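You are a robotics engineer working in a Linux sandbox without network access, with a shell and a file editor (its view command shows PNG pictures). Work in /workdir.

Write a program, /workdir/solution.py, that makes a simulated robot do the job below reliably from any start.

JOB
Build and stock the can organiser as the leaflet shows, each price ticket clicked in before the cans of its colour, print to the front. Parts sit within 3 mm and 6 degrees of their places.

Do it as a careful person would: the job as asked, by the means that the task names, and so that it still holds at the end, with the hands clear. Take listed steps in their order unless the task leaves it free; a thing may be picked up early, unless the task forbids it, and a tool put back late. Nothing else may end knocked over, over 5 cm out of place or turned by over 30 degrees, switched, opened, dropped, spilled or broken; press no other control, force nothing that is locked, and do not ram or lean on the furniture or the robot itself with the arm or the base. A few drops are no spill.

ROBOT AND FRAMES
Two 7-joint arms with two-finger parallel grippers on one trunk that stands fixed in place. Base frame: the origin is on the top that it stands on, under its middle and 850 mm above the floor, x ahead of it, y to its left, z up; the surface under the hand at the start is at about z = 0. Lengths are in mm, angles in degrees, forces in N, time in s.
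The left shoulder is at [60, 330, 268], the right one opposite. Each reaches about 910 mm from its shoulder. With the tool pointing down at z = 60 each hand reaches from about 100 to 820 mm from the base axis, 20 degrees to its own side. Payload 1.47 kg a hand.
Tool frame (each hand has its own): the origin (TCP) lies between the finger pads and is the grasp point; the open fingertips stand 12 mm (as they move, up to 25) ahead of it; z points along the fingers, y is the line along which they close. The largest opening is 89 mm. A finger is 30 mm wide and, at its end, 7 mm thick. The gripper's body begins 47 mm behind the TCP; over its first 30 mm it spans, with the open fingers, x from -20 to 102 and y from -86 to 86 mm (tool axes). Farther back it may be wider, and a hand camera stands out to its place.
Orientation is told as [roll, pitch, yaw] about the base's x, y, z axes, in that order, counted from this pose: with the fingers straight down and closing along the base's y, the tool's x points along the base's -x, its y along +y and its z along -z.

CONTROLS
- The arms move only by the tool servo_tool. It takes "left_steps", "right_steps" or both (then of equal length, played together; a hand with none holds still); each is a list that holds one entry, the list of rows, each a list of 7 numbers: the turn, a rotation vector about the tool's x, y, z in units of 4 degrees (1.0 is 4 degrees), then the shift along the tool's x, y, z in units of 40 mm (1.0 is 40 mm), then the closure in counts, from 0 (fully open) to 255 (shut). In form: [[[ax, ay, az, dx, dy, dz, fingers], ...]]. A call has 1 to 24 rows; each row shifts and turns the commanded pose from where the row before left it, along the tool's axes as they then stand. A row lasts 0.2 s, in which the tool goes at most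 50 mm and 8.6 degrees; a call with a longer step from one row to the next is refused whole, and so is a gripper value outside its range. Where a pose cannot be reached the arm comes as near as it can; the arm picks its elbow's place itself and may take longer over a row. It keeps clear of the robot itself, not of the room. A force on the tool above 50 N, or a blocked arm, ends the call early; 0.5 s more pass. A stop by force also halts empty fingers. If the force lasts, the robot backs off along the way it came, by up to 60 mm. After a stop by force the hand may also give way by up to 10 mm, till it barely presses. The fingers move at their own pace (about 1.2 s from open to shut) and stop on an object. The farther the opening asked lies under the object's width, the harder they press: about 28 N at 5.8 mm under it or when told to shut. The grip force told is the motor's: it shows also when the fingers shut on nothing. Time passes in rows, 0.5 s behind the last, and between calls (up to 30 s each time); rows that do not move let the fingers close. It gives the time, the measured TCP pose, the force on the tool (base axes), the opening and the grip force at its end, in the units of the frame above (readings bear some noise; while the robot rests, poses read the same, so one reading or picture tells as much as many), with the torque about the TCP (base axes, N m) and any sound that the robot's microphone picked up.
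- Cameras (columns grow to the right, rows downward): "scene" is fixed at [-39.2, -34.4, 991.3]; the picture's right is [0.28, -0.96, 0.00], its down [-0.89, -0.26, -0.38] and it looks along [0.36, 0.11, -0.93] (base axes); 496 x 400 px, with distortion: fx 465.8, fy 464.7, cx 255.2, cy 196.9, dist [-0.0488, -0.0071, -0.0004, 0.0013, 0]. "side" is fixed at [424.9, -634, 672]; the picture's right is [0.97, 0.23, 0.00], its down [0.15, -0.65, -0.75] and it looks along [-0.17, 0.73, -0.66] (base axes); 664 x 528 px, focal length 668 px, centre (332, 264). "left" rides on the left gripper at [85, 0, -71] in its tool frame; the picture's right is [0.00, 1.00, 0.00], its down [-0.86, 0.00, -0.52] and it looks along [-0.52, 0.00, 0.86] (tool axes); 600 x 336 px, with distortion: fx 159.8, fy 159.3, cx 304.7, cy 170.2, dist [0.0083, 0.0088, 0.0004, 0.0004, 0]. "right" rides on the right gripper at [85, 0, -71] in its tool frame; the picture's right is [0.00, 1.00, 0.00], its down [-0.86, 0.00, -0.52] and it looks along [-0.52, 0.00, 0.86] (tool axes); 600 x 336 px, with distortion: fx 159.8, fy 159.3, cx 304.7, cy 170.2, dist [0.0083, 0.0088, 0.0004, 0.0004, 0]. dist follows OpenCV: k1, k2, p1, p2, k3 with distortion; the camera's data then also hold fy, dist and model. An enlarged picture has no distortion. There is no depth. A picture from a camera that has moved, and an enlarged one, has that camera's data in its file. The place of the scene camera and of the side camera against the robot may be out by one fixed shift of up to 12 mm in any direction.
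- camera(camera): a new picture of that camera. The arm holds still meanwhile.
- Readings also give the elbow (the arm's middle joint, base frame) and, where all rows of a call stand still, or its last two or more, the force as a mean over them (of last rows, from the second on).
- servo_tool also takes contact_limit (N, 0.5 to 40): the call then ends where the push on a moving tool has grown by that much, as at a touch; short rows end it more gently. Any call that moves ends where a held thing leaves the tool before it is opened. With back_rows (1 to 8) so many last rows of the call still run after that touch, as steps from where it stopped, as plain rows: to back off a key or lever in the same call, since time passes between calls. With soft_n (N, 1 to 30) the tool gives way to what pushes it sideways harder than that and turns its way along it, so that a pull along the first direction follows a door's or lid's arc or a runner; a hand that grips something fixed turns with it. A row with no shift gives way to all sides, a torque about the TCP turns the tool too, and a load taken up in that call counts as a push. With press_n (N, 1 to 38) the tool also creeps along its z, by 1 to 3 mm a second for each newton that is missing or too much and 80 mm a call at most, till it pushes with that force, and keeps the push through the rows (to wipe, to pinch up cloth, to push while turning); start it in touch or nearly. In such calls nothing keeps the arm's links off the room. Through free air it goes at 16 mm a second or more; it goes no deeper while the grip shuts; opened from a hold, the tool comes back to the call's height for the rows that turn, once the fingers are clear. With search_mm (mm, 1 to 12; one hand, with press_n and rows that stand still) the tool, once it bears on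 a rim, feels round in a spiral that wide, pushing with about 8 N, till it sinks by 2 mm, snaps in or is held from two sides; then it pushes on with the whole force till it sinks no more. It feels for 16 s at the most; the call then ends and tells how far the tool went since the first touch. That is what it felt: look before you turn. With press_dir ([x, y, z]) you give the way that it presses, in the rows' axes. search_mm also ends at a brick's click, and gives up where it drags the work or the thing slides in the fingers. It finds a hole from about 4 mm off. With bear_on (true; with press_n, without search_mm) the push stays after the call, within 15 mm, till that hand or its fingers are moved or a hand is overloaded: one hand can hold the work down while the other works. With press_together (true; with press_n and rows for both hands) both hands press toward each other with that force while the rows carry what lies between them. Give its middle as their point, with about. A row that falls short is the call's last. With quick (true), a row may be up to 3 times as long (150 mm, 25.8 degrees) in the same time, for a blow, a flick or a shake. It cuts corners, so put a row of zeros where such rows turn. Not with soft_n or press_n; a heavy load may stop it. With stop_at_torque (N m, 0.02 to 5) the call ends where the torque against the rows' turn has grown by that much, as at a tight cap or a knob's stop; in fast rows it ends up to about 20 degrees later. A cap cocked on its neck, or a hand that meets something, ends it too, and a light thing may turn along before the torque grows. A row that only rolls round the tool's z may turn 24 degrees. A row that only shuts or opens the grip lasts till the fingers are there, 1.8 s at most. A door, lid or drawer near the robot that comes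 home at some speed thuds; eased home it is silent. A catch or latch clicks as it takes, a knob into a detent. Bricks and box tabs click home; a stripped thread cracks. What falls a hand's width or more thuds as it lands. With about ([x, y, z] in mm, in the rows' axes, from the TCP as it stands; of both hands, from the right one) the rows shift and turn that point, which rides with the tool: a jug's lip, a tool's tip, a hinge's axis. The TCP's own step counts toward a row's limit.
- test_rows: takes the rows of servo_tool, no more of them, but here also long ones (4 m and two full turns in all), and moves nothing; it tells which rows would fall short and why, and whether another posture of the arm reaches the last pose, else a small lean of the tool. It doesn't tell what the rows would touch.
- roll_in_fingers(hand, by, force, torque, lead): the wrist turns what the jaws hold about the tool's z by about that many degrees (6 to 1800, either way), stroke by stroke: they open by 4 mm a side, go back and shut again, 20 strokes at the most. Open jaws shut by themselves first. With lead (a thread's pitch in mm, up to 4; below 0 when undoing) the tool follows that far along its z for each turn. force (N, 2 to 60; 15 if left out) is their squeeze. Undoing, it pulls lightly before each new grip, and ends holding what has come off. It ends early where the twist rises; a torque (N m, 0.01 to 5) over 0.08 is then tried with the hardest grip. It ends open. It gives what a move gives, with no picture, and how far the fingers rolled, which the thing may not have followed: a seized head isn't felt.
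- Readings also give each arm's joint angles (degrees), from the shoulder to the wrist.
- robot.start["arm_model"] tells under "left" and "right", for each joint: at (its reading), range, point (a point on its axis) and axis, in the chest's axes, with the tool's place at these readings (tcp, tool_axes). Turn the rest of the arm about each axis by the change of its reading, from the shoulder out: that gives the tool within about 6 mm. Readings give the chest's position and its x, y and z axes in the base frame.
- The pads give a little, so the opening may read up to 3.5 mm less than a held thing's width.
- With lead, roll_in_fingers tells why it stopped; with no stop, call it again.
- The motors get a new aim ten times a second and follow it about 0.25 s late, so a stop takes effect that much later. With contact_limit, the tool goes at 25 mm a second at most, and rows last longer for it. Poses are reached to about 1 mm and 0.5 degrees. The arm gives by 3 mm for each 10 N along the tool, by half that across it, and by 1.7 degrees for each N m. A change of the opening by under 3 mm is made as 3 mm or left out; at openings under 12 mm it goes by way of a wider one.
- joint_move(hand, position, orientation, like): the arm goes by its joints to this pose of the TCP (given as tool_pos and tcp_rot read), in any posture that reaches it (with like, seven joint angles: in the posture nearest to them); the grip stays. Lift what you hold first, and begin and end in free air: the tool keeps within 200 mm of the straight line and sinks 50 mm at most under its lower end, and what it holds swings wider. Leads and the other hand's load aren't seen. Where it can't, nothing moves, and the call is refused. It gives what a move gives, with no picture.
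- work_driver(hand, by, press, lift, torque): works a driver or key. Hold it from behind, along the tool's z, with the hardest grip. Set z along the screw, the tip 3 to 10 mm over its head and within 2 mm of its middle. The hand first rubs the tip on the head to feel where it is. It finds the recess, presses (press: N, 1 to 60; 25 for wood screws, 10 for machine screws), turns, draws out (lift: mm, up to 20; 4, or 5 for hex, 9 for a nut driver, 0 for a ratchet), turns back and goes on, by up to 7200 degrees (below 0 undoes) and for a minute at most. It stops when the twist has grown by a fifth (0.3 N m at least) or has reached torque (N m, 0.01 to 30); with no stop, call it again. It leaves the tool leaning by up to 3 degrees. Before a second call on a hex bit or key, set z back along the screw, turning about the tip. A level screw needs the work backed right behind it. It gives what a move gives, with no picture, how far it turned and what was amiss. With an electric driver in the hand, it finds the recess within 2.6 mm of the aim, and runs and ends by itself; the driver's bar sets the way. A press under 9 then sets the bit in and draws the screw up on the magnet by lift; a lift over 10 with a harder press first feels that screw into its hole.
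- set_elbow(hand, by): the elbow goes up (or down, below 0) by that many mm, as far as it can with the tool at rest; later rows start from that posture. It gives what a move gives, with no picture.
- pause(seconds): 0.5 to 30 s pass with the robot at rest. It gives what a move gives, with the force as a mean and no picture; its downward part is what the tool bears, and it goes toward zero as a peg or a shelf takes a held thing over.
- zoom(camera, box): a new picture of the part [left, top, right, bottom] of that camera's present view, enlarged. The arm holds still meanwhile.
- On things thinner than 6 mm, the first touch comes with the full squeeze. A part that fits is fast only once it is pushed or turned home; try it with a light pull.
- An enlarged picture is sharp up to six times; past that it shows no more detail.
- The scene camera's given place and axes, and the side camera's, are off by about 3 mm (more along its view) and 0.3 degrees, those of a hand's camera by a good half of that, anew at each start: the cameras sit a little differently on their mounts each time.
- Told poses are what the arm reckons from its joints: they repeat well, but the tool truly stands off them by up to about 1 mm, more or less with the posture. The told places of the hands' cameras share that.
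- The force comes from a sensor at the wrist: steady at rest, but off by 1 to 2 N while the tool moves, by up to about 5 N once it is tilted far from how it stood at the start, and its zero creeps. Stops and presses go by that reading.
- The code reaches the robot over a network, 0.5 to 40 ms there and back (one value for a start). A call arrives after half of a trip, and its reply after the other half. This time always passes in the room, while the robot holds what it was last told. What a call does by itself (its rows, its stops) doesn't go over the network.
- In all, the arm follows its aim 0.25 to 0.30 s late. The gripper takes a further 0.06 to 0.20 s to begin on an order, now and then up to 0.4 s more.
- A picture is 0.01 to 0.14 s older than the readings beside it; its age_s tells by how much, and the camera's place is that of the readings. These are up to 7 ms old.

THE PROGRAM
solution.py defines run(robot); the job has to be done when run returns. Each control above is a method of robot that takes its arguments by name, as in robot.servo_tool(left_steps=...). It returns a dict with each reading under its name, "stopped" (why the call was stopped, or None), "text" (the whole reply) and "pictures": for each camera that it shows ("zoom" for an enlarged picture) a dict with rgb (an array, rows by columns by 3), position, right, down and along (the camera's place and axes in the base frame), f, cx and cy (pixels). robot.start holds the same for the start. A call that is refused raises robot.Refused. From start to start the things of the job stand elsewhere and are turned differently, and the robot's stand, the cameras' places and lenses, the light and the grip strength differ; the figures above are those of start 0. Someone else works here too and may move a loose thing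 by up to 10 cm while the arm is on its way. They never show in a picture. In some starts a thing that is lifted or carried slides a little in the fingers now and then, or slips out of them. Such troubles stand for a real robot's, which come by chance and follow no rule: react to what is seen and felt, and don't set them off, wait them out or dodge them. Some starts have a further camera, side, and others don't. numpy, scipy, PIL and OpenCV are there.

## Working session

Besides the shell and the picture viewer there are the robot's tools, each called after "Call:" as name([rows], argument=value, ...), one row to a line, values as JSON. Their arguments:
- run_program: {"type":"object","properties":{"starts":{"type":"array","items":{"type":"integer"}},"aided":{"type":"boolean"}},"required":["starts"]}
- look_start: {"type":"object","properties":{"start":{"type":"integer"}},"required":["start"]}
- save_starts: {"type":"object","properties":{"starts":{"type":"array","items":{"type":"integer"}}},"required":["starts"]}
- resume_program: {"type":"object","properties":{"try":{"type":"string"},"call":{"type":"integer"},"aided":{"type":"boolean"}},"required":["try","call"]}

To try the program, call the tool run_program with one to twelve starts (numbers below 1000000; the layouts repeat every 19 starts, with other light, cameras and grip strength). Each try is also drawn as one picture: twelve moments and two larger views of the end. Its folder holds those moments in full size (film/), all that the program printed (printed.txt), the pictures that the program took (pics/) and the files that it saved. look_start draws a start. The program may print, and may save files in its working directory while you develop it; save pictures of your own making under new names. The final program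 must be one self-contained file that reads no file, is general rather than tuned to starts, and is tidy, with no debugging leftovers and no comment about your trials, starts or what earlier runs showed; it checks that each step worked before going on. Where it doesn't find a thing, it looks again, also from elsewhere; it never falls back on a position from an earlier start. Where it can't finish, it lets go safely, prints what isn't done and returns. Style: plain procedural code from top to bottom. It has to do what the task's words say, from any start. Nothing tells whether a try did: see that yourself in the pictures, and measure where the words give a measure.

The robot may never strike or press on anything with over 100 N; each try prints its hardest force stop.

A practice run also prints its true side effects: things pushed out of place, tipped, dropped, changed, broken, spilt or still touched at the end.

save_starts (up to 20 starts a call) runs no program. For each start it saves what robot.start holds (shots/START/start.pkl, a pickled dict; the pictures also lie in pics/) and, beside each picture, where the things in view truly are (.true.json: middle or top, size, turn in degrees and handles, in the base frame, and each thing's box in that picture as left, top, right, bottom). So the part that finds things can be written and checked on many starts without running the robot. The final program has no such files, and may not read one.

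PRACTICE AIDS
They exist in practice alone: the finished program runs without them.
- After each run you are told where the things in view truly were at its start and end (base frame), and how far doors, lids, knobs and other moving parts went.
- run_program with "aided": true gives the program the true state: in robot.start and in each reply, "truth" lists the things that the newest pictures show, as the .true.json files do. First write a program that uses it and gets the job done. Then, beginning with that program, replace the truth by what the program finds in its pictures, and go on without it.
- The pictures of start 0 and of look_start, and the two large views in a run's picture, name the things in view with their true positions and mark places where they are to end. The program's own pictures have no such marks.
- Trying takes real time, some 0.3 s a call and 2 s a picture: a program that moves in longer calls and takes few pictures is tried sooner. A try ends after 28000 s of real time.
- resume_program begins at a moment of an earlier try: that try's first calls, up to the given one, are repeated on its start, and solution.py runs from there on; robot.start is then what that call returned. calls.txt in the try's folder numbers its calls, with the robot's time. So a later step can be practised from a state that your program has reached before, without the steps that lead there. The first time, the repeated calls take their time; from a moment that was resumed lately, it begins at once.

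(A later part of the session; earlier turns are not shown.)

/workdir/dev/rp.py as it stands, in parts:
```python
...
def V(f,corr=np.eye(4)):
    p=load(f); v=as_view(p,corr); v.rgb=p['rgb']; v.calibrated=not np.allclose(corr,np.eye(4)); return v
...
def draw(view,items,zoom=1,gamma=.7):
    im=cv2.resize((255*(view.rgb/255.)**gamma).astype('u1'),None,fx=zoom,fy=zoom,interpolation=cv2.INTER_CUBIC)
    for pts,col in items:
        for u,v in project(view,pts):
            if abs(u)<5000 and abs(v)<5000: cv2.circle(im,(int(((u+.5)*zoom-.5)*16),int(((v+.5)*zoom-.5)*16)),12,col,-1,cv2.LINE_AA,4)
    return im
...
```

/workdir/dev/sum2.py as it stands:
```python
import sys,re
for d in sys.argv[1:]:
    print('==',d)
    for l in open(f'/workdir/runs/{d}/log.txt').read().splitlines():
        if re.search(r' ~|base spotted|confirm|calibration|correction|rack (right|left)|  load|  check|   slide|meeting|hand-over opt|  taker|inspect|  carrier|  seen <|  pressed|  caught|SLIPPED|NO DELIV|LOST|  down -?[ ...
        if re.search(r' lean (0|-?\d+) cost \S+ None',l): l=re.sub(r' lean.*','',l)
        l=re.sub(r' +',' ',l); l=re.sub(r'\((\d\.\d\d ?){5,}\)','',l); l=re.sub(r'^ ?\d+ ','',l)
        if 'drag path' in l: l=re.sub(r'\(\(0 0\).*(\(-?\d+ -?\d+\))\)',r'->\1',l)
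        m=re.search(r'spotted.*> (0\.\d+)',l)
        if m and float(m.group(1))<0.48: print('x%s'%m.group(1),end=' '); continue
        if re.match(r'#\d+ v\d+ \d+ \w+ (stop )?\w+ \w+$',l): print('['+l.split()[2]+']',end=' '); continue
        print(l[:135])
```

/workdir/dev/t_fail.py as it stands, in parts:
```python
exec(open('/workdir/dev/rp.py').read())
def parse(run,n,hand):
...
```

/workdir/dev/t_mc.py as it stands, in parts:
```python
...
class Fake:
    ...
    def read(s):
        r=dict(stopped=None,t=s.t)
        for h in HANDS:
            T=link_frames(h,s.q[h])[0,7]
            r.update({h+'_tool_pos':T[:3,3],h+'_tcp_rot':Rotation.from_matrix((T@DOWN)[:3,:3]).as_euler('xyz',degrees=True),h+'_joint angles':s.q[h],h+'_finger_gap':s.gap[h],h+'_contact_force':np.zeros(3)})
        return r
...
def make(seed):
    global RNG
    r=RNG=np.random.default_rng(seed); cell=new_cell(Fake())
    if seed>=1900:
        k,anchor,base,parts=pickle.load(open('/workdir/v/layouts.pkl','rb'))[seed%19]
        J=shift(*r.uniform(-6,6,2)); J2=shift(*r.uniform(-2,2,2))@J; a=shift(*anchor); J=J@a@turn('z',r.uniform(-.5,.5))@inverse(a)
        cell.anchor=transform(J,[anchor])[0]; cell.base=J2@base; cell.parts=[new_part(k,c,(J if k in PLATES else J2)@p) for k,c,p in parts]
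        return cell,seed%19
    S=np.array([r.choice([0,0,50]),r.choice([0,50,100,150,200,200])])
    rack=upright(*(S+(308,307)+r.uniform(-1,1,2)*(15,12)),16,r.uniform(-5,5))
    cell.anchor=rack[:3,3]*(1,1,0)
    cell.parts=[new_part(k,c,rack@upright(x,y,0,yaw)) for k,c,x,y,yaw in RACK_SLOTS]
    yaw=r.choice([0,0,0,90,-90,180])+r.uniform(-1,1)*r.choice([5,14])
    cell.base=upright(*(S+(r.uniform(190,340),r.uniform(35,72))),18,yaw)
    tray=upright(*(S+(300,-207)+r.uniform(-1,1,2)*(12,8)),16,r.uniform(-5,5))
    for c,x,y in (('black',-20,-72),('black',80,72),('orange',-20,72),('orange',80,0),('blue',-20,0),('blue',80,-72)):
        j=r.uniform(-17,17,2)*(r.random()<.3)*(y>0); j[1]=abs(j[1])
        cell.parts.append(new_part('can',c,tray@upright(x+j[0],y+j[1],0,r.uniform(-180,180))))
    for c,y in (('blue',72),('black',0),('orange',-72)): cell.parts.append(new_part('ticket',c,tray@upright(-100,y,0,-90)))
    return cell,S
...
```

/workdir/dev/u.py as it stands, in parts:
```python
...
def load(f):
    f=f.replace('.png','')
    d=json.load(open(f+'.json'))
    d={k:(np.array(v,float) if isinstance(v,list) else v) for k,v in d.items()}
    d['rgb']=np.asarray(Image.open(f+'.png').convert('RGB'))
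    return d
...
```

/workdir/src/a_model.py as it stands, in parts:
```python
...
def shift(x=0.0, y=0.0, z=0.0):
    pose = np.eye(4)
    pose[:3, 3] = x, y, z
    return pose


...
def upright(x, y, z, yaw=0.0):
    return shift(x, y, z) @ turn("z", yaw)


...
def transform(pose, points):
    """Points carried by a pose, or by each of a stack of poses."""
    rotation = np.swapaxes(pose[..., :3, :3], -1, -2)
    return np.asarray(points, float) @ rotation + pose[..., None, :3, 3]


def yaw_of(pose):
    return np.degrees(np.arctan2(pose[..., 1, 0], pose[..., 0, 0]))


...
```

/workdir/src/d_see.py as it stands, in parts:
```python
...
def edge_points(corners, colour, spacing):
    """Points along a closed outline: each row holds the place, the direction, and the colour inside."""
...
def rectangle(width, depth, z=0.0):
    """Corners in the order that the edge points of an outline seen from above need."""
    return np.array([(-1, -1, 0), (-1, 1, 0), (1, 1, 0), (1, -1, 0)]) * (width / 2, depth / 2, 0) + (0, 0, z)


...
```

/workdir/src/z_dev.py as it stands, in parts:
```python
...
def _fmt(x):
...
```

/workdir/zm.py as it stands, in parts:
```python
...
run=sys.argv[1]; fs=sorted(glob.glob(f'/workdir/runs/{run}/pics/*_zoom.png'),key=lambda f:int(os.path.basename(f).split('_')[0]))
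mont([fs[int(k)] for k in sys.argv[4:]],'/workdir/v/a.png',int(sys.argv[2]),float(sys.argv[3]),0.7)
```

View /workdir/start0/pics/000_side.png

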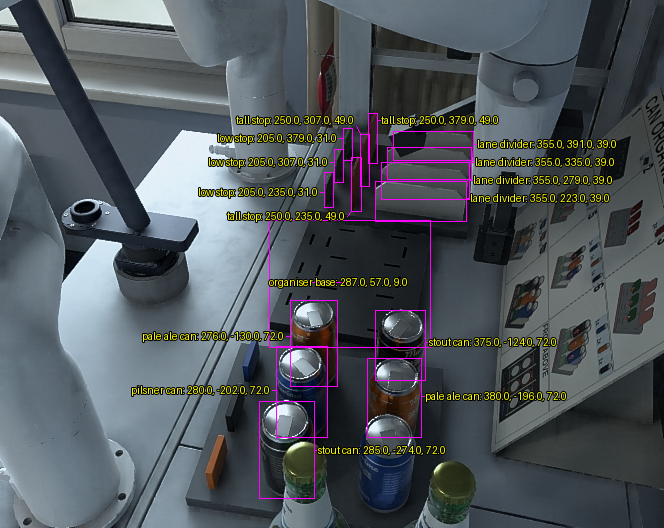

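```bash
cd /workdir && cat dev/u.py | head -30; cat > dev/t_tray.py <<'E'
exec(open('/workdir/dev/rp.py').read())
L=pickle.load(open('/workdir/v/layouts.pkl','rb'))
ims=[]
for s in (0,5,7,12):
    k,anchor,base,parts=L[s]
    T=[p for kk,c,p in parts if kk=='ticket']; P=[p for kk,c,p in parts if kk=='divider']
    rack=upright(*anchor[:2],0,yaw_of(P[0]))
    tray=upright(*np.mean([t[:2,3] for t in T],0),0,yaw_of(T[0])+90)@shift(103)
    print(s,_fmt(rack),_fmt(tray),[_fmt(t) for t in T])
    for cam in ('scene','side'):
        f=f'/workdir/shots/{s}/pics/000_{cam}.png'
        if not os.path.exists(f): continue
        v=V(f)
        im=draw(v,[(transform(c,edge_points(rectangle(260,220,16),'black',8)[:,:3]),(255,0,0)) for c in (rack,tray)],zoom=1.5 if cam=='scene' else 1.12)
        ims.append(cv2.resize(im,(744,600)))
ims=ims[:4]
cv2.imwrite('/workdir/v/a.png',np.vstack([np.hstack(ims[:2]),np.hstack(ims[2:])])[...,::-1])
E
python3 dev/t_tray.py; grep -n "79\." runs/034_*/replies.txt | grep -i "stop" | head -5; grep -n "STOP" runs/034_*/log.txt | grep -v "~" | cut -c1-200 | head -30
```

```text
import numpy as np, json, cv2
from PIL import Image
def load(f):
    f=f.replace('.png','')
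    d=json.load(open(f+'.json'))
    d={k:(np.array(v,float) if isinstance(v,list) else v) for k,v in d.items()}
    d['rgb']=np.asarray(Image.open(f+'.png').convert('RGB'))
    return d
def proj(pic,P):
    d=np.asarray(P,float)-pic['position']
    z=d@pic['along']; x=d@pic['right']/z; y=d@pic['down']/z
    if 'dist' in pic:
        k1,k2,p1,p2,k3=pic['dist']; r2=x*x+y*y; s=1+k1*r2+k2*r2*r2+k3*r2**3
        x,y=x*s+2*p1*x*y+p2*(r2+2*x*x), y*s+p1*(r2+2*y*y)+2*p2*x*y
    return np.stack([x*pic['f']+pic['cx'], y*pic.get('fy',pic['f'])+pic['cy']],-1)
def ortho(pic,o,a,b,ar,br,res):
    A,B=np.meshgrid(np.arange(ar[0],ar[1],res),np.arange(br[0],br[1],res))
    P=np.array(o,float)+A[...,None]*np.array(a,float)+B[...,None]*np.array(b,float)
    uv=proj(pic,P).astype('f4')
    return cv2.remap(pic['rgb'],uv[...,0],uv[...,1],cv2.INTER_LINEAR)
def grid(im,ar,br,res,step=10,gamma=0.6):
    im=(255*(im/255.)**gamma).astype('u1').copy(); ov=im.copy()
    for v in range(int(np.ceil(ar[0]/step))*step,int(ar[1]),step):
        x=int(round((v-ar[0])/res)); cv2.line(ov,(x,0),(x,im.shape[0]),(255,255,0),1)
    for v in range(int(np.ceil(br[0]/step))*step,int(br[1]),step):
        y=int(round((v-br[0])/res)); cv2.line(ov,(0,y),(im.shape[1],y),(255,255,0),1)
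    im=cv2.addWeighted(im,0.72,ov,0.28,0)
    for v in range(int(np.ceil(ar[0]/step))*step,int(ar[1]),step):
        if v%(2*step)==0: cv2.putText(im,str(v),(int((v-ar[0])/res)-8,12),0,0.38,(255,0,0),1)
    for v in range(int(np.ceil(br[0]/step))*step,int(br[1]),step):
0 <303.2 309.7 0.0|-0.0> <306.5 -224.0 0.0|3.8> ['<195.7 -134.3 16.0|-86.2>', '<212.1 -280.5 16.0|-86.3>', '<203.3 -277.5 16.0|-86.5>']
5 <355.8 364.3 0.0|-3.1> <352.9 -157.9 0.0|0.0> ['<249.8 -85.4 16.0|-90.0>', '<249.9 -159.1 16.0|-90.3>', '<249.9 -229.5 16.0|-90.3>']
7 <311.6 362.3 0.0|2.3> <302.8 -157.4 0.0|-0.4> ['<200.0 -228.9 16.0|-90.4>', '<200.1 -84.6 16.0|-89.5>', '<199.4 -156.8 16.0|-90.2>']
12 <299.2 463.3 0.0|0.1> <302.9 -57.0 0.0|-0.0> ['<200.0 -128.4 16.0|-90.0>', '<199.8 15.5 16.0|-90.0>', '<200.0 -58.0 16.0|-90.2>']
runs/034_start1/log.txt:131: 449 #280 v40 STOP servo_tool stopped in row 5 (left hand): the held thing left the tool; the commanded pose is now the measured one
runs/034_start1/log.txt:223: 726 #468 v71 STOP servo_tool stopped in row 5 (left hand): the held thing left the tool; the commanded pose is now the measured one
runs/034_start4/log.txt:182: 451 #348 v74 STOP servo_tool stopped in row 1 (left hand): the held thing left the tool; the commanded pose is now the measured one
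runs/034_start6/log.txt:293:1015 #643 v123 STOP servo_tool stopped in row 1 (right hand): the force on the tool passed its limit at 79 N (the readings are from after the
```

View /workdir/v/a.png

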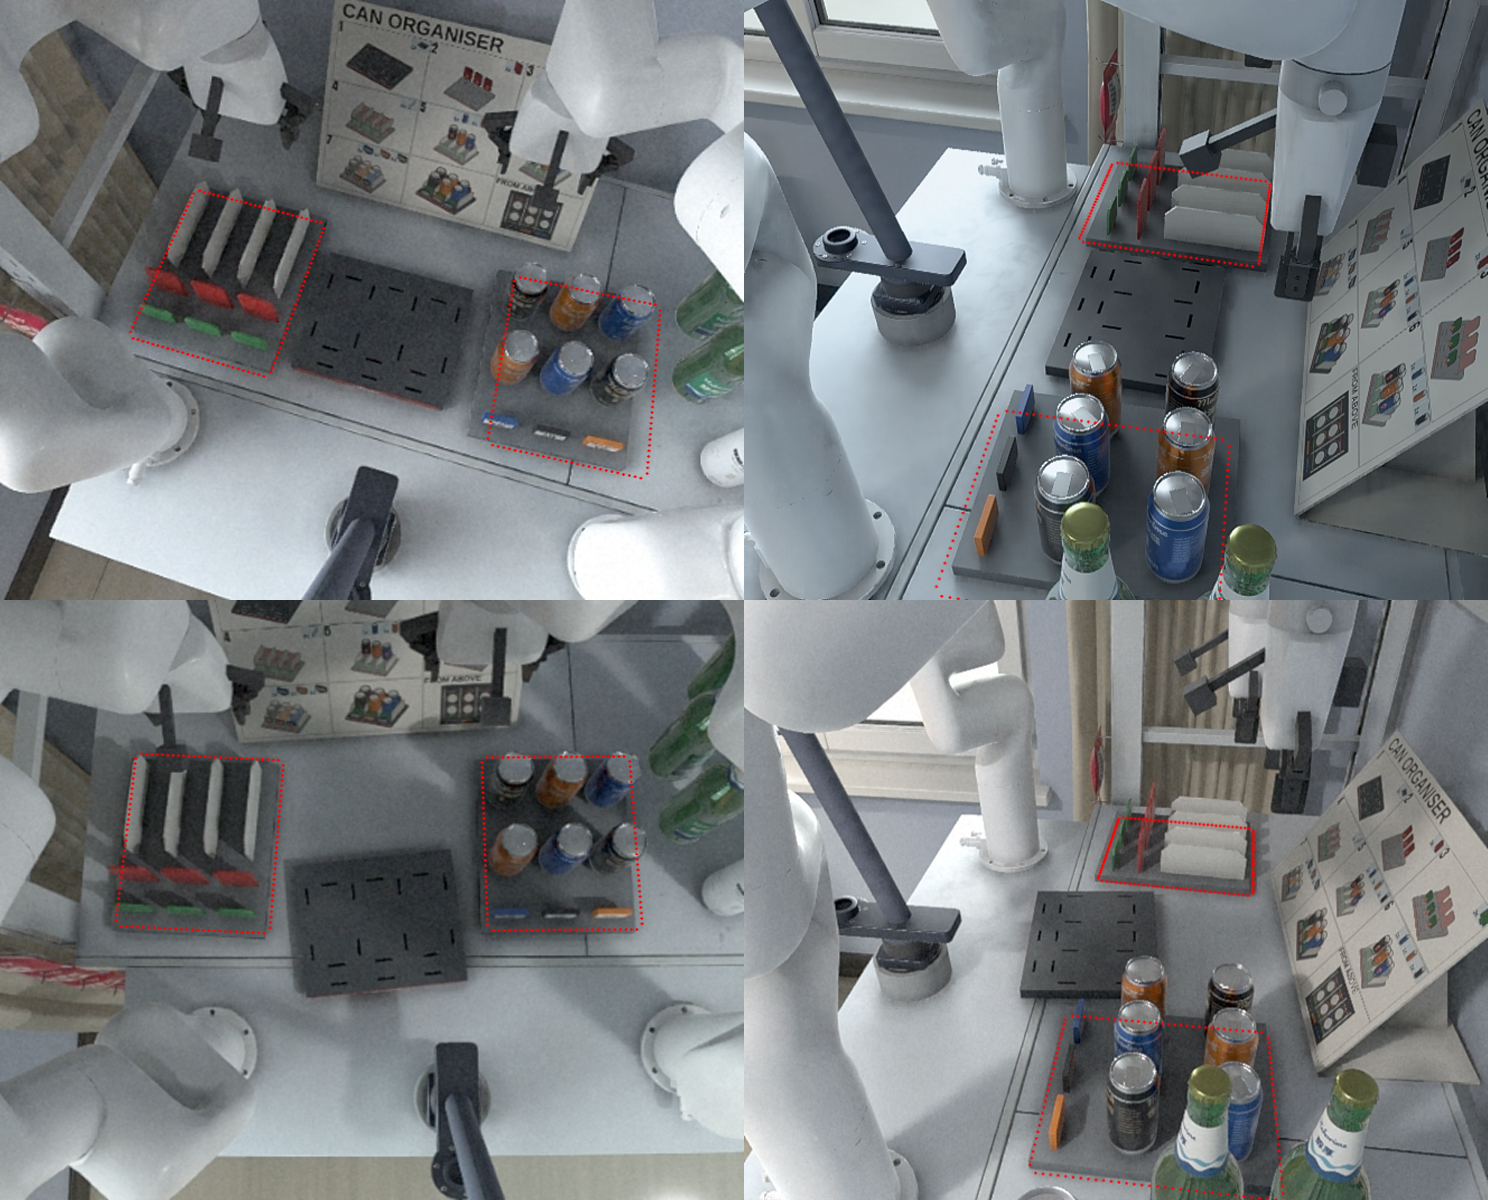

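```bash
cd /workdir && sed -n 268,300p runs/034_start6/log.txt | cut -c1-220; grep -A1 -E "^#(639|640|641|642|643) " runs/034_start6/replies.txt | cut -c1-330
```

```text
 895 #580 v116    pressed {'press_n': 8, 'bear_on': True} (250.8 -54.0 87.8) (-1.0 -0.60 6.6) (snap)
 898 #581 v116   dragged (-24.2 -0.20 -1.8) (-2.0 0.00 5.2)
 901 #583 v116 LOST ticket black <250.2 -39.8 39.1|-164.8> (226.2 -55.0 37.3) (snap)
 915 #595 v120 spotted ticket black <208.6 -42.1 13.8|2.6> 0.50 tilt 106.8  (0.50 0.49 0.49 0.45 0.36 0.36 0.35 0.34 0.33 0.32 0.32 0.32 0.31 0.31 0.31 0.30 0.28 0.25 0.25 0.24 0.23 0.22 0.21 0.19 0.19 0.19 0.18 0.17 0.1
 915 #595 v120 18 ticket black left lean (fallen 35.8 1 47.8 7.5 8) cost 50.6 None
 945 #606 v121   seen <209.4 -41.7 13.6|2.5> 0.90 (0.94 0.11) 106.8 
 950 #608 v121   reached -0.52 (0.90 -1.1 0.90)
 952 #610 v121 ~  grip 48.3 (0.70 -1.2 0.40)
 952 #611 v121 ~  grip 48.3 (0.80 -1.2 0.40)
 954 #612 v121 NO DELIVERY None
 954 #612 v121   hand-over options 22 (13.8 16.4 19.6)
 954 #612 v121   meeting 0.49 <399.9 81.9 372.0|-19.5> (5.6 -12.6 -10.2 114.4 52.0 97.9 59.7) (53.4 -16.2 -2.9 103.0 -0.07 66.9 -22.0)
 974 #621 v121   taker (-0.37 0.25 -0.01) 
 976 #622 v121 ~  grip 48.3 (-0.20 0.20 -0.30)
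 976 #623 v121 ~  grip 48.3 (-0.20 0.10 -0.10)
 980 #625 v121 HANDED OVER True
 990 #631 v122 ~  base <325.1 241.4 18.0|-5.4> moved (0.49 0.19) 0.84
 991 #633 v123   load 
 995 #635 v123   down 12.6 0 (0.60 0.00 0.90) ()
 998 #637 v123   caught False (6.6 -0.30 -0.30) (-0.20 0.70 -0.60)
1009 #639 v123 ~STOP servo_tool stopped in row 2 (right hand): it sank and bears again, or is held from two sides; the commanded pose is now t
1009 #639 v123    pressed {'press_n': 12, 'search_mm': 4} (254.0 321.1 59.2) (-0.40 2.4 6.4) ()
1010 #640 v123    pressed {'press_n': 14} (254.1 321.7 60.2) (-1.0 -1.7 13.9) ()
1012 #641 v123    pressed {'press_n': 22} (254.0 322.0 59.6) (-1.8 -2.1 22.3) ()
1014 #642 v123    pressed {'press_n': 32} (254.3 322.8 58.7) (-2.8 -5.7 32.0) ()
1015 #643 v123 STOP servo_tool stopped in row 1 (right hand): the force on the tool passed its limit at 79 N (the readings are from after the
1019 #645 v123 SLIPPED OUT ()
1019 #645 v123 LOST ticket black <209.4 -41.7 13.6|2.5> (258.9 323.3 162.6) ()
1042 #663 v127 spotted ticket black <239.0 297.3 15.9|86.5> 0.48 tilt 14.9 true d(36.4 14.3 7.4) yaw 0 tilt 0 (0.40 0.40 0.40 0.35 0.33 0.33 0.33 0.32 0.32 0.31 0.30 0.30 0.29 0.29 0.27 0.27 0.26 0.26 0.25 0.25 0.25 0.23
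1070 #675 v131 spotted ticket black <238.4 286.5 9.7|84.9> 0.53 tilt 10.7  (0.46 0.46 0.44 0.44 0.42 0.41 0.38 0.37 0.37 0.37 0.36 0.35 0.34 0.34 0.33 0.32 0.31 0.31 0.30 0.28 0.28 0.27 0.27 0.27 0.25 0.25 0.24 0.22 0.22
1070 #675 v131   drag path ((0 0) (-12 0) (-24 0)) (right 0.00)
1070 #675 v131 18 ticket black right lean drag cost 11.0 None
1095 #684 v132   seen None 0.40 False False 
#639 servo_tool {'right_steps': [[[0.0, 0.0, 0.0, 0.0, 0.0, 0.0, 255], [0.0, 0.0, 0.0, 0.0, 0.0, 0.0, 255]]], 'press_dir': [-0.12186934340514737, -0.0017323189529228032, 0.9925446399074672], 'press_n': 12, 'search_mm': 4}
t: 1008.9
--
#640 servo_tool {'right_steps': [[[0.0, 0.0, 0.0, 0.0, 0.0, 0.0, 255], [0.0, 0.0, 0.0, 0.0, 0.0, 0.0, 255], [0.0, 0.0, 0.0, 0.0, 0.0, 0.0, 255], [0.0, 0.0, 0.0, 0.0, 0.0, 0.0, 255], [0.0, 0.0, 0.0, 0.0, 0.0, 0.0, 255]]], 'press_dir': [-0.1409012319375825, -0.06733674684506381, 0.9877310389791317], 'press_n': 14}
t: 1010.5
--
#641 servo_tool {'right_steps': [[[0.0, 0.0, 0.0, 0.0, 0.0, 0.0, 255], [0.0, 0.0, 0.0, 0.0, 0.0, 0.0, 255], [0.0, 0.0, 0.0, 0.0, 0.0, 0.0, 255], [0.0, 0.0, 0.0, 0.0, 0.0, 0.0, 255], [0.0, 0.0, 0.0, 0.0, 0.0, 0.0, 255]]], 'press_dir': [-0.1374445460371465, -0.07254312732543192, 0.9878494275153926], 'press_n': 22}
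t: 1012.0
--
#642 servo_tool {'right_steps': [[[0.0, 0.0, 0.0, 0.0, 0.0, 0.0, 255], [0.0, 0.0, 0.0, 0.0, 0.0, 0.0, 255], [0.0, 0.0, 0.0, 0.0, 0.0, 0.0, 255], [0.0, 0.0, 0.0, 0.0, 0.0, 0.0, 255], [0.0, 0.0, 0.0, 0.0, 0.0, 0.0, 255]]], 'press_dir': [-0.1357155724343043, -0.07428501168448248, 0.9879590175902366], 'press_n': 32}
t: 1013.6
--
#643 servo_tool {'right_steps': [[[6.593555186937444e-17, 9.2247070270573e-17, -3.727212517340058e-17, 0.0016748273177292106, 0.0010365417116332764, -0.012343846026900706, 255]]]}
t: 1014.7
```

```bash
cd /workdir && python3 dev/sum2.py 034_start1 034_start17 034_start6 | grep -v 'drag path' | cut -c1-150 | head -190
```

```text
== 034_start1
[0] [1] [2] #125 v32 FORCED DROP slot 87.3 (-3.1 1.4 0.01)
[2] #129 v33 seen None 0.23 False False true d(-29.5 4.0 -5.5) yaw 0 tilt 48
#149 v38 spotted tall stop red <228.3 241.8 22.1|-94.3> 0.89 tilt 48.0 true d(-0.20 -0.60 -0.80) yaw 0 tilt 48 
#149 v38 2 tall stop red right lean (fallen 3.0 0 52 6.3 23) cost 51.9 None
#162 v39 reached -5.3 (0.20 -0.70 0.00)
#179 v39 HANDED OVER False
#191 v39 HANDED OVER False
#202 v39 HANDED OVER False
#213 v39 HANDED OVER False
#223 v39 HANDED OVER False
#232 v39 HANDED OVER False
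#241 v39 HANDED OVER False
#250 v39 HANDED OVER False
#259 v39 HANDED OVER False
#260 v39 TROUBLE 2 the tall stop does not go into its place
[3] #280 v40 STOP servo_tool stopped in row 5 (left hand): the held thing left the tool; the commanded pose is now the measured one
[3] [4] #327 v45 FORCED DROP outer <242.5 412.0 30.0|-86.6>
#334 v47 spotted low stop green <241.9 403.5 30.8|-93.1> 0.72 tilt 65.0 true d(0.80 -0.90 -1.2) yaw 1 tilt 65 
#334 v47 4 low stop green right lean (fallen 20.0 0 4 14.5 12) cost 31.6 None
#345 v48 reached -0.16 (1.0 -0.90 -0.40)
[5] [6] [7] #419 v60 FORCED DROP slot 92.0 (1.2 2.5 -0.00)
[7] #423 v61 seen None 0.37 False False true d(-11.0 -18.6 -20.5) yaw -1 tilt 90
#438 v66 spotted divider white <334.4 338.3 19.2|-4.8> 0.91 tilt 93.2 true d(0.40 0.10 0.10) yaw 0 tilt 90 
[7] #457 v70 8 divider white left lean (fallen 0.00 2 55 9.3 7) cost 51.4 None
#464 v71 reached -2.4 (0.00 0.70 1.2)
#468 v71 STOP servo_tool stopped in row 5 (left hand): the held thing left the tool; the commanded pose is now the measured one
#468 v71 HEARD thud
#485 v75 spotted divider white <334.9 346.5 18.9|-4.2> 0.96 tilt 86.4 true d(-0.30 -0.10 -2.2) yaw 0 tilt 90 
#485 v75 8 divider white left lean (fallen 0.00 2 55 8.4 7) cost 51.5 None
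#492 v76 reached -4.5 (0.20 0.80 0.40)
#507 v76 HANDED OVER True
#520 v79 TROUBLE 9 no hand can bring a white divider to its place
[16] #540 v83 17 ticket orange left lean (fallen 25.0 0 7.4 3.1 11) cost 56.3 None
#555 v84 HEARD thud
#557 v84 FORCED DROP slot 125.0 (1.5 0.60 0.00)
#557 v84 17 ticket orange left lean (fallen 25.0 0 7.4 4.1 12) cost 54.5 None
#561 v85 seen None 0.00 False False 
#581 v90 spotted ticket orange <126.6 -275.3 5.6|-87.9> 0.76 tilt 91.9 
#581 v90 17 ticket orange right lean drag cost 19.9 None
#585 v91 seen None 0.00 False False 
#604 v96 spotted ticket orange <124.4 -275.6 3.1|93.5> 0.83 tilt 78.8 
#604 v96 17 ticket orange left lean drag cost 15.5 None
#609 v97 seen None 0.00 False False 
#632 v102 spotted ticket orange <124.2 -275.9 2.4|94.1> 0.85 tilt 78.7 
#632 v102 17 ticket orange left lean drag cost 15.8 None
#636 v103 seen None 0.00 False False 
#659 v108 spotted ticket orange <124.3 -275.9 2.3|93.6> 0.81 tilt 79.4 
#659 v108 17 ticket orange left lean drag cost 15.9 None
#663 v109 seen None 0.00 False False 
#686 v114 spotted ticket orange <124.4 -275.8 2.7|94.4> 0.82 tilt 79.3 
#686 v114 17 ticket orange right lean drag cost 19.4 None
#695 v115 seen None 0.00 False False 
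#714 v120 spotted ticket orange <124.3 -275.8 3.0|93.6> 0.80 tilt 78.9 
#714 v120 17 ticket orange left lean drag cost 15.7 None
#718 v121 seen None 0.00 False False 
#741 v126 spotted ticket orange <124.4 -275.7 3.3|93.7> 0.82 tilt 80.4 
#741 v126 17 ticket orange left lean drag cost 15.2 None
#745 v127 seen None 0.00 False False 
#768 v132 spotted ticket orange <124.1 -276.2 2.2|94.0> 0.82 tilt 80.3 
#768 v132 17 ticket orange left lean drag cost 16.2 None
#772 v133 seen None 0.00 False False 
#795 v138 spotted ticket orange <124.7 -275.6 3.4|93.9> 0.83 tilt 79.5 
#795 v138 17 ticket orange left lean drag cost 14.6 None
#799 v139 seen None 0.00 False False 
#822 v144 spotted ticket orange <124.4 -275.8 3.0|94.3> 0.80 tilt 79.9 
#822 v144 17 ticket orange right lean drag cost 19.1 None
#830 v145 seen None 0.00 False False 
#849 v150 spotted ticket orange <124.4 -275.7 3.4|92.9> 0.83 tilt 79.7 
[18] #874 v154 end 2918.8
== 034_start17
[0] [1] [2] #121 v31 FORCED DROP slot 61.3 (-1.9 -0.19 0.00)
[2] [3] #155 v36 FORCED DROP outer <215.5 612.1 30.0|-91.2>
#165 v39 spotted low stop green <214.3 611.8 18.6|-90.3> 0.91 tilt 89.0 true d(-0.30 -0.70 -0.90) yaw 0 tilt 90 
[3] #181 v42 down 3.9 0 (-0.10 0.00 1.0) ()
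#208 v47 5 low stop green left lean drag cost 3.6 None
#216 v48 on the part -0.99 (0.30 -0.30 0.80)
#218 v48 dragged (-20.6 -19.8 0.00) (4.5 1.7 8.3)
#230 v51 spotted low stop green <207.1 603.9 18.4|-89.9> 0.95 tilt 89.4 true d(-0.10 0.10 -0.60) yaw 0 tilt 90 
#230 v51 5 low stop green left lean drag cost 1.6 None
#236 v52 on the part -0.73 (0.10 -0.50 1.4)
#238 v52 dragged (-19.9 -19.2 -0.20) (4.2 2.7 8.2)
#250 v55 spotted low stop green <206.5 603.3 18.9|90.1> 0.95 tilt 90.5 true d(-0.50 -0.40 -0.80) yaw 0 tilt 90 
#250 v55 5 low stop green left lean drag cost 1.5 None
#256 v56 on the part -0.85 (0.20 -0.40 1.3)
#258 v56 dragged (-20.7 -19.8 -0.20) (4.0 3.0 8.0)
#270 v59 spotted low stop green <205.5 602.7 18.8|90.1> 0.94 tilt 89.5 true d(-0.50 -0.70 -1.0) yaw 0 tilt 90 
#270 v59 5 low stop green left lean drag cost 3.5 None
#275 v60 on the part -1.2 (0.70 0.00 1.2)
#277 v60 dragged (-22.2 -21.0 -0.10) (2.5 2.4 6.2)
#289 v63 spotted low stop green <205.0 602.0 19.2|90.4> 0.93 tilt 89.6 true d(-0.00 -0.10 -1.4) yaw 0 tilt 90 
#289 v63 5 low stop green left lean drag cost 1.2 None
#294 v64 on the part -1.6 (0.20 -0.20 1.5)
#296 v64 dragged (-19.8 -19.6 0.00) (4.4 2.3 8.0)
#309 v67 spotted low stop green <204.3 601.3 18.9|90.5> 0.92 tilt 89.8 true d(-0.30 -0.40 -1.0) yaw 0 tilt 90 
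#309 v67 5 low stop green left lean drag cost 1.1 None
#314 v68 on the part -1.3 (0.10 -0.60 1.4)
#316 v68 dragged (-20.4 -19.9 0.20) (3.7 3.0 7.7)
#329 v71 spotted low stop green <203.7 600.6 19.6|-89.2> 0.91 tilt 90.6 true d(0.30 0.20 -1.5) yaw 0 tilt 90 
#329 v71 5 low stop green left lean drag cost 1.1 None
#334 v72 on the part -1.5 (0.00 -0.70 1.3)
#336 v72 dragged (-20.7 -18.7 -0.10) (4.7 1.9 7.7)
#349 v75 spotted low stop green <202.7 599.9 19.3|90.8> 0.90 tilt 89.7 true d(0.30 -0.10 -1.4) yaw 0 tilt 90 
#349 v75 5 low stop green left lean drag cost 0.95 None
#354 v76 on the part -1.4 (0.50 -0.30 1.0)
#356 v76 dragged (-20.7 -18.9 0.00) (3.4 3.4 7.6)
#369 v79 spotted low stop green <202.0 599.6 19.0|91.0> 0.93 tilt 89.6 true d(-0.00 -0.80 -1.1) yaw 0 tilt 90 
#369 v79 5 low stop green left lean drag cost 0.92 None
#374 v80 on the part -1.1 (0.50 -0.10 0.40)
#376 v80 dragged (-20.8 -21.3 -0.10) (3.6 2.1 6.4)
#389 v83 spotted low stop green <200.4 597.9 18.8|91.2> 0.95 tilt 90.1 true d(-0.40 -0.20 -0.80) yaw 0 tilt 90 
#389 v83 5 low stop green left lean (fallen 15.0 1 52 1.7 22) cost 63.7 None
#396 v84 reached -3.2 (0.30 0.60 1.3)
#412 v84 HANDED OVER True
[6] #450 v90 down 10.2 0 (0.60 0.30 1.1) ()
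#460 v90 down 9.9 5 (0.50 0.20 1.0) ()
[7] #486 v94 down 3.9 0 (0.80 0.30 0.20) ()
[8] #507 v96 FORCED DROP outer <324.5 603.5 30.0|-2.3>
#517 v99 spotted divider white <337.0 611.8 19.1|-173.9> 0.89 tilt 107.5 true d(-0.50 -0.10 -0.30) yaw 0 tilt 106 
#537 v103 9 divider white left lean drag cost 13.0 None
#544 v104 on the part 0.39 (0.90 0.90 1.7)
#547 v104 dragged (22.7 -46.9 -3.5) (-1.7 2.2 6.6)
#559 v107 spotted divider white <343.0 601.0 22.2|-154.4> 0.93 tilt 104.2 true d(-1.0 -0.40 -0.70) yaw 0 tilt 104 
#559 v107 9 divider white left lean drag cost 0.55 None
#565 v108 on the part -8.8 (1.1 -0.10 1.3)
#567 v108 dragged (34.8 -12.1 -0.30) (-2.4 1.0 7.3)
#579 v111 spotted divider white <348.8 601.3 21.8|-155.6> 0.86 tilt 104.5 true d(-0.30 0.10 -0.10) yaw 0 tilt 104 
#579 v111 9 divider white left lean drag cost 0.61 None
#585 v112 on the part -8.3 (1.0 0.20 1.9)
#587 v112 dragged (36.5 -12.5 -2.7) (0.90 0.10 1.2)
#599 v115 spotted divider white <351.3 605.4 20.7|-156.0> 0.90 tilt 104.3 true d(-0.90 -0.00 -0.10) yaw 0 tilt 103 
#599 v115 9 divider white left lean drag cost 1.2 None
#604 v116 on the part -6.7 (0.90 -0.40 1.0)
#607 v116 dragged (-9.2 -45.4 -3.8) (3.7 3.0 7.6)
#619 v119 spotted divider white <340.8 627.4 16.0|-134.7> 0.89 tilt 99.8 true d(-0.60 0.50 -1.2) yaw 0 tilt 99 
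#619 v119 9 divider white left lean drag cost 1.4 None
#624 v120 on the part -5.7 (0.90 0.10 1.2)
#626 v120 dragged (34.9 -11.7 -0.10) (-2.8 1.1 8.9)
#645 v125 spotted divider white <339.4 638.3 13.8|-109.6> 0.86 tilt 95.1 true d(-0.20 -0.50 -0.80) yaw 0 tilt 94 
#645 v125 9 divider white left lean drag cost 0.25 None
#650 v126 on the part -6.9 (0.90 -0.30 1.3)
#652 v126 dragged (-32.6 -9.4 0.00) (3.2 1.6 6.4)
#671 v131 spotted divider white <329.6 633.0 14.0|-119.2> 0.87 tilt 96.2 true d(0.10 -0.50 -0.60) yaw 0 tilt 96 
#671 v131 9 divider white left lean drag cost 0.53 None
#676 v132 on the part -5.9 (1.2 -0.10 1.4)
#678 v132 dragged (-36.2 -12.8 -3.9) (0.40 -2.8 8.4)
#697 v137 spotted divider white <329.6 639.7 13.1|-121.1> 0.88 tilt 97.0 true d(-0.20 0.30 -0.30) yaw 0 tilt 96 
#697 v137 9 divider white left lean drag cost 0.78 None
#702 v138 on the part -4.7 (0.60 -0.20 1.8)
#705 v138 dragged (-32.5 -32.3 -3.8) (4.2 2.1 7.1)
#724 v143 spotted divider white <331.8 620.1 17.1|-136.3> 0.86 tilt 99.6 true d(-0.00 0.30 -0.40) yaw 0 tilt 99 
#724 v143 9 divider white left lean drag cost 0.55 None
#729 v144 on the part -6.4 (1.1 0.00 1.5)
#731 v144 dragged (-34.0 -10.8 -3.9) (3.7 0.70 7.7)
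#750 v149 spotted divider white <332.0 619.1 17.6|-141.9> 0.89 tilt 100.6 true d(0.10 -0.10 -0.40) yaw 0 tilt 100 
#750 v149 9 divider white left lean drag cost 0.55 None
#755 v150 on the part -5.4 (1.3 0.10 1.3)
#757 v150 dragged (-35.6 -11.3 -4.1) (2.8 -0.10 3.6)
#776 v155 spotted divider white <330.3 617.5 17.9|-150.2> 0.88 tilt 101.8 true d(0.00 -0.30 -0.30) yaw 0 tilt 101 
#776 v155 9 divider white left lean drag cost 2.9 None
#784 v156 on the part -4.3 (1.1 0.10 1.0)
#787 v156 dragged (-32.6 -32.6 -3.9) (4.4 3.5 8.2)
#802 v159 spotted divider white <328.1 617.7 18.1|-152.8> 0.87 tilt 102.1 true d(-0.60 -0.00 -0.40) yaw 0 tilt 101 
#802 v159 9 divider white left lean drag cost 2.6 None
#808 v160 on the part -3.7 (1.1 -0.30 1.8)
#811 v160 dragged (-33.5 -32.9 -3.9) (4.9 2.3 8.3)
#823 v163 spotted divider white <326.4 614.3 18.1|-156.8> 0.89 tilt 102.5 true d(-0.40 -0.40 -0.20) yaw 0 tilt 101 
#833 v164 slid (45.8 -0.10 -0.20) (-15.6 0.20 10.2)
#840 v166 RIGHTING 0
#844 v166 pushed (-10.6 -0.18 0.80) (1.2 -0.10 0.70)
[16] #861 v168 HEARD thud
#863 v168 FORCED DROP slot 112.4 (2.2 0.22 0.00)
[16] #867 v169 seen None 0.00 False False 
#882 v174 spotted ticket blue <165.9 154.0 29.4|136.9> 0.65 tilt 179.2 
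#882 v174 16 ticket blue right lean (fallen 0.78 1 7.4 20.7 8) cost 36.1 None
#892 v175 reached 0.05 (0.10 -0.20 0.10)
#905 v175 HANDED OVER True
[17] [18] #973 v186 end 3077.2
== 034_start6
[0] [1] #104 v28 FORCED DROP gap <419.0 394.2 32.0|-82.3>
#116 v32 spotted tall stop red <428.9 390.4 13.2|86.5> 0.92 tilt 90.5 true d(-0.40 0.50 -0.90) yaw 0 tilt 90 
[1] #136 v36 TROUBLE 2 no hand can bring a red tall stop to its place
[3] #149 v37 FORCED DROP slot 80.0 (3.4 0.29 -0.01)
[3] [4] [5] [6] [7] [8] #267 v58 FORCED DROP outer <431.2 605.8 30.0|-2.2>
#277 v61 spotted divider white <424.3 623.3 19.2|176.8> 0.93 tilt 108.2 true d(-0.50 0.30 -0.20) yaw 0 tilt 108 
#298 v65 9 divider white left lean drag cost 16.9 None
#305 v66 on the part 0.52 (-0.40 0.00 0.90)
#308 v66 dragged (24.8 -48.0 -4.1) (-1.2 -0.20 7.4)
#322 v69 spotted divider white <431.9 626.7 16.1|177.8> 0.95 tilt 104.4 true d(0.30 -0.50 -0.50) yaw 0 tilt 105 
#322 v69 9 divider white left lean drag cost 3.4 None
```

```bash
cd /workdir && sed -n 62,92p runs/034_start1/log.txt | cut -c1-200; cat dev/t_d.py dev/t_e.py; cat dev/x_drop3.py
```

```text
 174 #149 v38 spotted tall stop red <228.3 241.8 22.1|-94.3> 0.89 tilt 48.0 true d(-0.20 -0.60 -0.80) yaw 0 tilt 48 (0.89 0.89 0.89 0.87 0.31 0.29 0.21 0.21 0.19 0.17 0.10 0.08 0.08 0.05 0.04 0.00 0.8
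 174 #149 v38 2 tall stop red right lean (fallen 3.0 0 52 6.3 23) cost 51.9 None
 198 #160 v39   seen <227.4 240.8 21.9|-94.4> 1.0 (1.3 0.25) 47.8 true d(0.60 0.30 -0.70) yaw 0 tilt 48
 202 #162 v39   reached -5.3 (0.20 -0.70 0.00)
 205 #164 v39 ~  grip 51.9 (0.30 -3.4 1.5)
 206 #165 v39 ~  grip 51.9 (0.20 -3.3 1.5)
 207 #166 v39 NO DELIVERY None
 207 #166 v39   hand-over options 78 (63.3 63.3 67.0)
 207 #166 v39   meeting 0.66 <312.4 -26.7 412.9|19.4> (28.8 -35.6 -6.5 130.9 54.3 72.8 47.5) (-2.6 -12.9 -8.6 135.2 66.2 114.2 -92.7)
 227 #176 v39   taker (0.35 0.29 -1.3) true d(-9.6 12.3 -7.3) yaw 0 tilt 104
 228 #177 v39 ~  grip 0.00 (0.30 0.90 0.10)
 232 #179 v39 HANDED OVER False
 237 #181 v39 NO DELIVERY None
 237 #181 v39   hand-over options 78 (63.3 63.3 67.0)
 237 #181 v39   meeting 0.66 <312.4 -26.7 412.9|19.4> (28.8 -35.6 -6.5 130.9 54.3 72.8 47.5) (-2.6 -12.9 -8.6 135.2 66.2 114.2 -92.7)
 250 #188 v39   taker (0.38 0.34 -0.88) true d(-9.5 11.3 -7.1) yaw 0 tilt 104
 251 #189 v39 ~  grip 0.00 (0.30 0.80 0.30)
 255 #191 v39 HANDED OVER False
 260 #193 v39 NO DELIVERY None
 260 #193 v39   hand-over options 78 (63.3 63.3 67.0)
 260 #193 v39   meeting 0.66 <312.4 -26.7 412.9|19.4> (28.8 -35.6 -6.5 130.9 54.3 72.8 47.5) (-2.6 -12.9 -8.6 135.2 66.2 114.2 -92.7)
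 273 #199 v39   taker (-0.20 0.29 -0.69) true d(-10.0 12.0 -6.9) yaw 0 tilt 104
 274 #200 v39 ~  grip 0.00 (0.30 1.0 0.30)
 278 #202 v39 HANDED OVER False
 283 #204 v39 NO DELIVERY None
 283 #204 v39   hand-over options 78 (63.3 63.3 67.0)
 283 #204 v39   meeting 0.66 <312.4 -26.7 412.9|19.4> (28.8 -35.6 -6.5 130.9 54.3 72.8 47.5) (-2.6 -12.9 -8.6 135.2 66.2 114.2 -92.7)
 295 #210 v39   taker (0.42 0.31 -0.96) true d(-9.5 12.4 -7.2) yaw 0 tilt 104
 297 #211 v39 ~  grip 0.00 (-0.20 0.90 0.40)
 300 #213 v39 HANDED OVER False
 305 #215 v39 NO DELIVERY None
exec(open('/workdir/dev/rp.py').read())
def add_rack(cell):
    if getattr(cell,'rack',None) is None:
        cell.rack=upright(*cell.anchor[:2],16,0)
        pts=[(p.kind,p.pose) for p in cell.parts if p.step is None and p.kind in PLATES and stands(p)]+[(a,b) for a,b in cell.vacated if a in PLATES]
        d=[]
        for k,p in pts:
            nom=min((transform(cell.rack,[(x,y,0)])[0] for kk,_,x,y,_ in RACK_SLOTS if kk==k),key=lambda q:np.linalg.norm(q-p[:3,3]))
            d.append(p[:3,3]-nom)
        yaw=np.median([(yaw_of(p)+45)%90-45 for a,p in pts])
        cell.rack=shift(*np.median(d,0)[:2])@cell.rack@turn('z',yaw)
cases={}
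for r in ('027_start0','027_start4','027_start7','027_start15'):
    cases[r]=pickle.load(open(f'/workdir/v/case_{r}.pkl','rb'))
R=records('031_start221'); cell,_=replay('031_start221',len(R)-1,R); cases['221']=(cell,open_steps(cell)[0])
R=records('031_start209'); cell,_=replay('031_start209',len(R)-1,R)
cell.parts.append(new_part('low stop','green',upright(25,239,2,-120)@turn('x',90)@shift(z=-15))); cases['209']=(cell,open_steps(cell)[0])
if __name__=='__main__':
  for name,(cell,step) in cases.items():
    if len(sys.argv)>1 and name not in sys.argv[1:]: continue
    [setattr(p,'misses',0) for p in cell.parts]; cell.failed={h:[] for h in HANDS}
    cell.parts=[p for p in cell.parts if not (p.step is None and p.kind==LEAFLET[step][0] and stands(p))]
    t=time.time(); plan=plan_step(cell,step)
    print(name,step,_fmt(middle_of(spare_parts(cell,step)[0])),plan and (plan.hand,plan.lean,plan.cost,cell.margins,_fmt(grasp_frame(plan.part)@plan.grasp)),round(time.time()-t,1),'s',flush=True)
exec(open('/workdir/dev/rp.py').read())
R=records('033_start15'); cell,_=replay('033_start15',28,R)
step=2
part=spare_parts(cell,step)[0]; seat=seat_pose(cell.base,step)
print(_fmt(cell.anchor),_fmt(part.pose),_fmt(middle_of(part)),tilt_of(part.pose)); print(transform(part.pose,profile(part.kind)))
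for p in cell.parts: print(p.kind,_fmt(p.pose),p.step)
for m in MARGINS:
    cell.margins=m
    paths=drag_paths(cell,part); print(m,len(paths),[p[-1] for p in paths[:20]], in_reach(cell,part,seat))
    t=time.time(); print(plan_drag(cell,part,seat),time.time()-t)


_deliver = deliver
_todo = {}
def _target(cell, rng, mode, part):
    yaw = yaw_of(part.pose)
    if mode == "outer":
        x = {"divider": rng.uniform(20, 70)}.get(part.kind, rng.uniform(-100, -50))
        return shift(*cell.anchor[:2], 16) @ upright(x, rng.uniform(92, 104) if part.kind == "divider" else rng.uniform(105, 122), 14, rng.normal() * 8 + (0 if part.kind == "divider" else -90))
    if mode == "front":
        return shift(*cell.anchor[:2], 16) @ upright(rng.uniform(-140, -122), rng.uniform(-110, 70), 14, yaw + rng.normal() * 15)
    if mode == "gap":
        return shift(*cell.anchor[:2], 16) @ upright(rng.uniform(-80, 80), rng.uniform(-125, -100), 16, yaw + rng.normal() * 15)
    if mode == "stand":
        return upright(rng.uniform(30, 150), rng.uniform(-230, 240), 14, rng.uniform(-180, 180))
    return cell.base @ upright(rng.uniform(-110, 110), rng.uniform(-130, 130), 95, yaw + rng.normal() * 30)


def deliver(cell, step, stopover):
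    mode = _todo.pop(step, None)
    if mode and holds(cell, cell.active):
        rng = _todo["rng"]; hand = cell.active; held = cell.held[hand]; part = held.part
        for k in range(40):
            mode = mode if k < 20 else "gap" if k < 30 else "base"
            seat = _target(cell, rng, mode, part)
            if tool_gaps(obstacles(cell, part), seat[None], np.insert(profile(part.kind), 3, 3, axis=1)).min() < 1: continue
            plan = plan_delivery(cell, hand, held, seat)
            if plan and arrive(cell, hand, plan.posture):
                over = cell.aim[hand]
                low = shift(z=rng.uniform(4, 20) - carry_height(cell, part)) @ over
                servo(cell, hand, (low, 25))
                axis = part.pose[:3, 0] * (np.sign(part.pose[0, 0]) * -1 if mode == "outer" and part.kind == "divider" else rng.choice([-1, 1]))
                at = shift(*low[:3, 3])
                servo(cell, hand, (at @ nudge([0, 0, 0, *axis * 6]) @ inverse(at) @ low, 25))
                set_fingers(cell, hand, open_gap(held.width) + 12)
                servo(cell, hand, (over, 30))
                set_fingers(cell, hand, 0)
                log(cell, "FORCED DROP", mode, seat)
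                break
    return _deliver(cell, step, stopover)


def run(robot):
    cell = new_cell(robot)
    survey(cell)
    rng = _todo["rng"] = np.random.default_rng(int(abs(cell.corrections["left"][0, 3]) * 1000))
    for step in (2, 5, 9, int(rng.integers(16, 19))):
        _todo[step] = str(rng.choice(["outer", "outer", "front", "gap", "stand", "base"] if step < 16 else ["stand", "base"]))
    for step in [*range(10), 16, 17, 18]:
        try:
            if step == 16: make_room(cell)
            for _ in range(12):
                if step in open_steps(cell):
                    try_step(cell, step)
        except Exception as trouble:
            log(cell, "TROUBLE", step, __import__("traceback").format_exc() if not isinstance(trouble, RuntimeError) else trouble)
            print("Stopped:", step, trouble)
            set_down(cell)
    for hand in cell.rest:
        travel(cell, hand, cell.rest[hand])
    print("open", [s for s in open_steps(cell) if not 10 <= s < 16])
    log(cell, "end", _time.time() - _T0)
```

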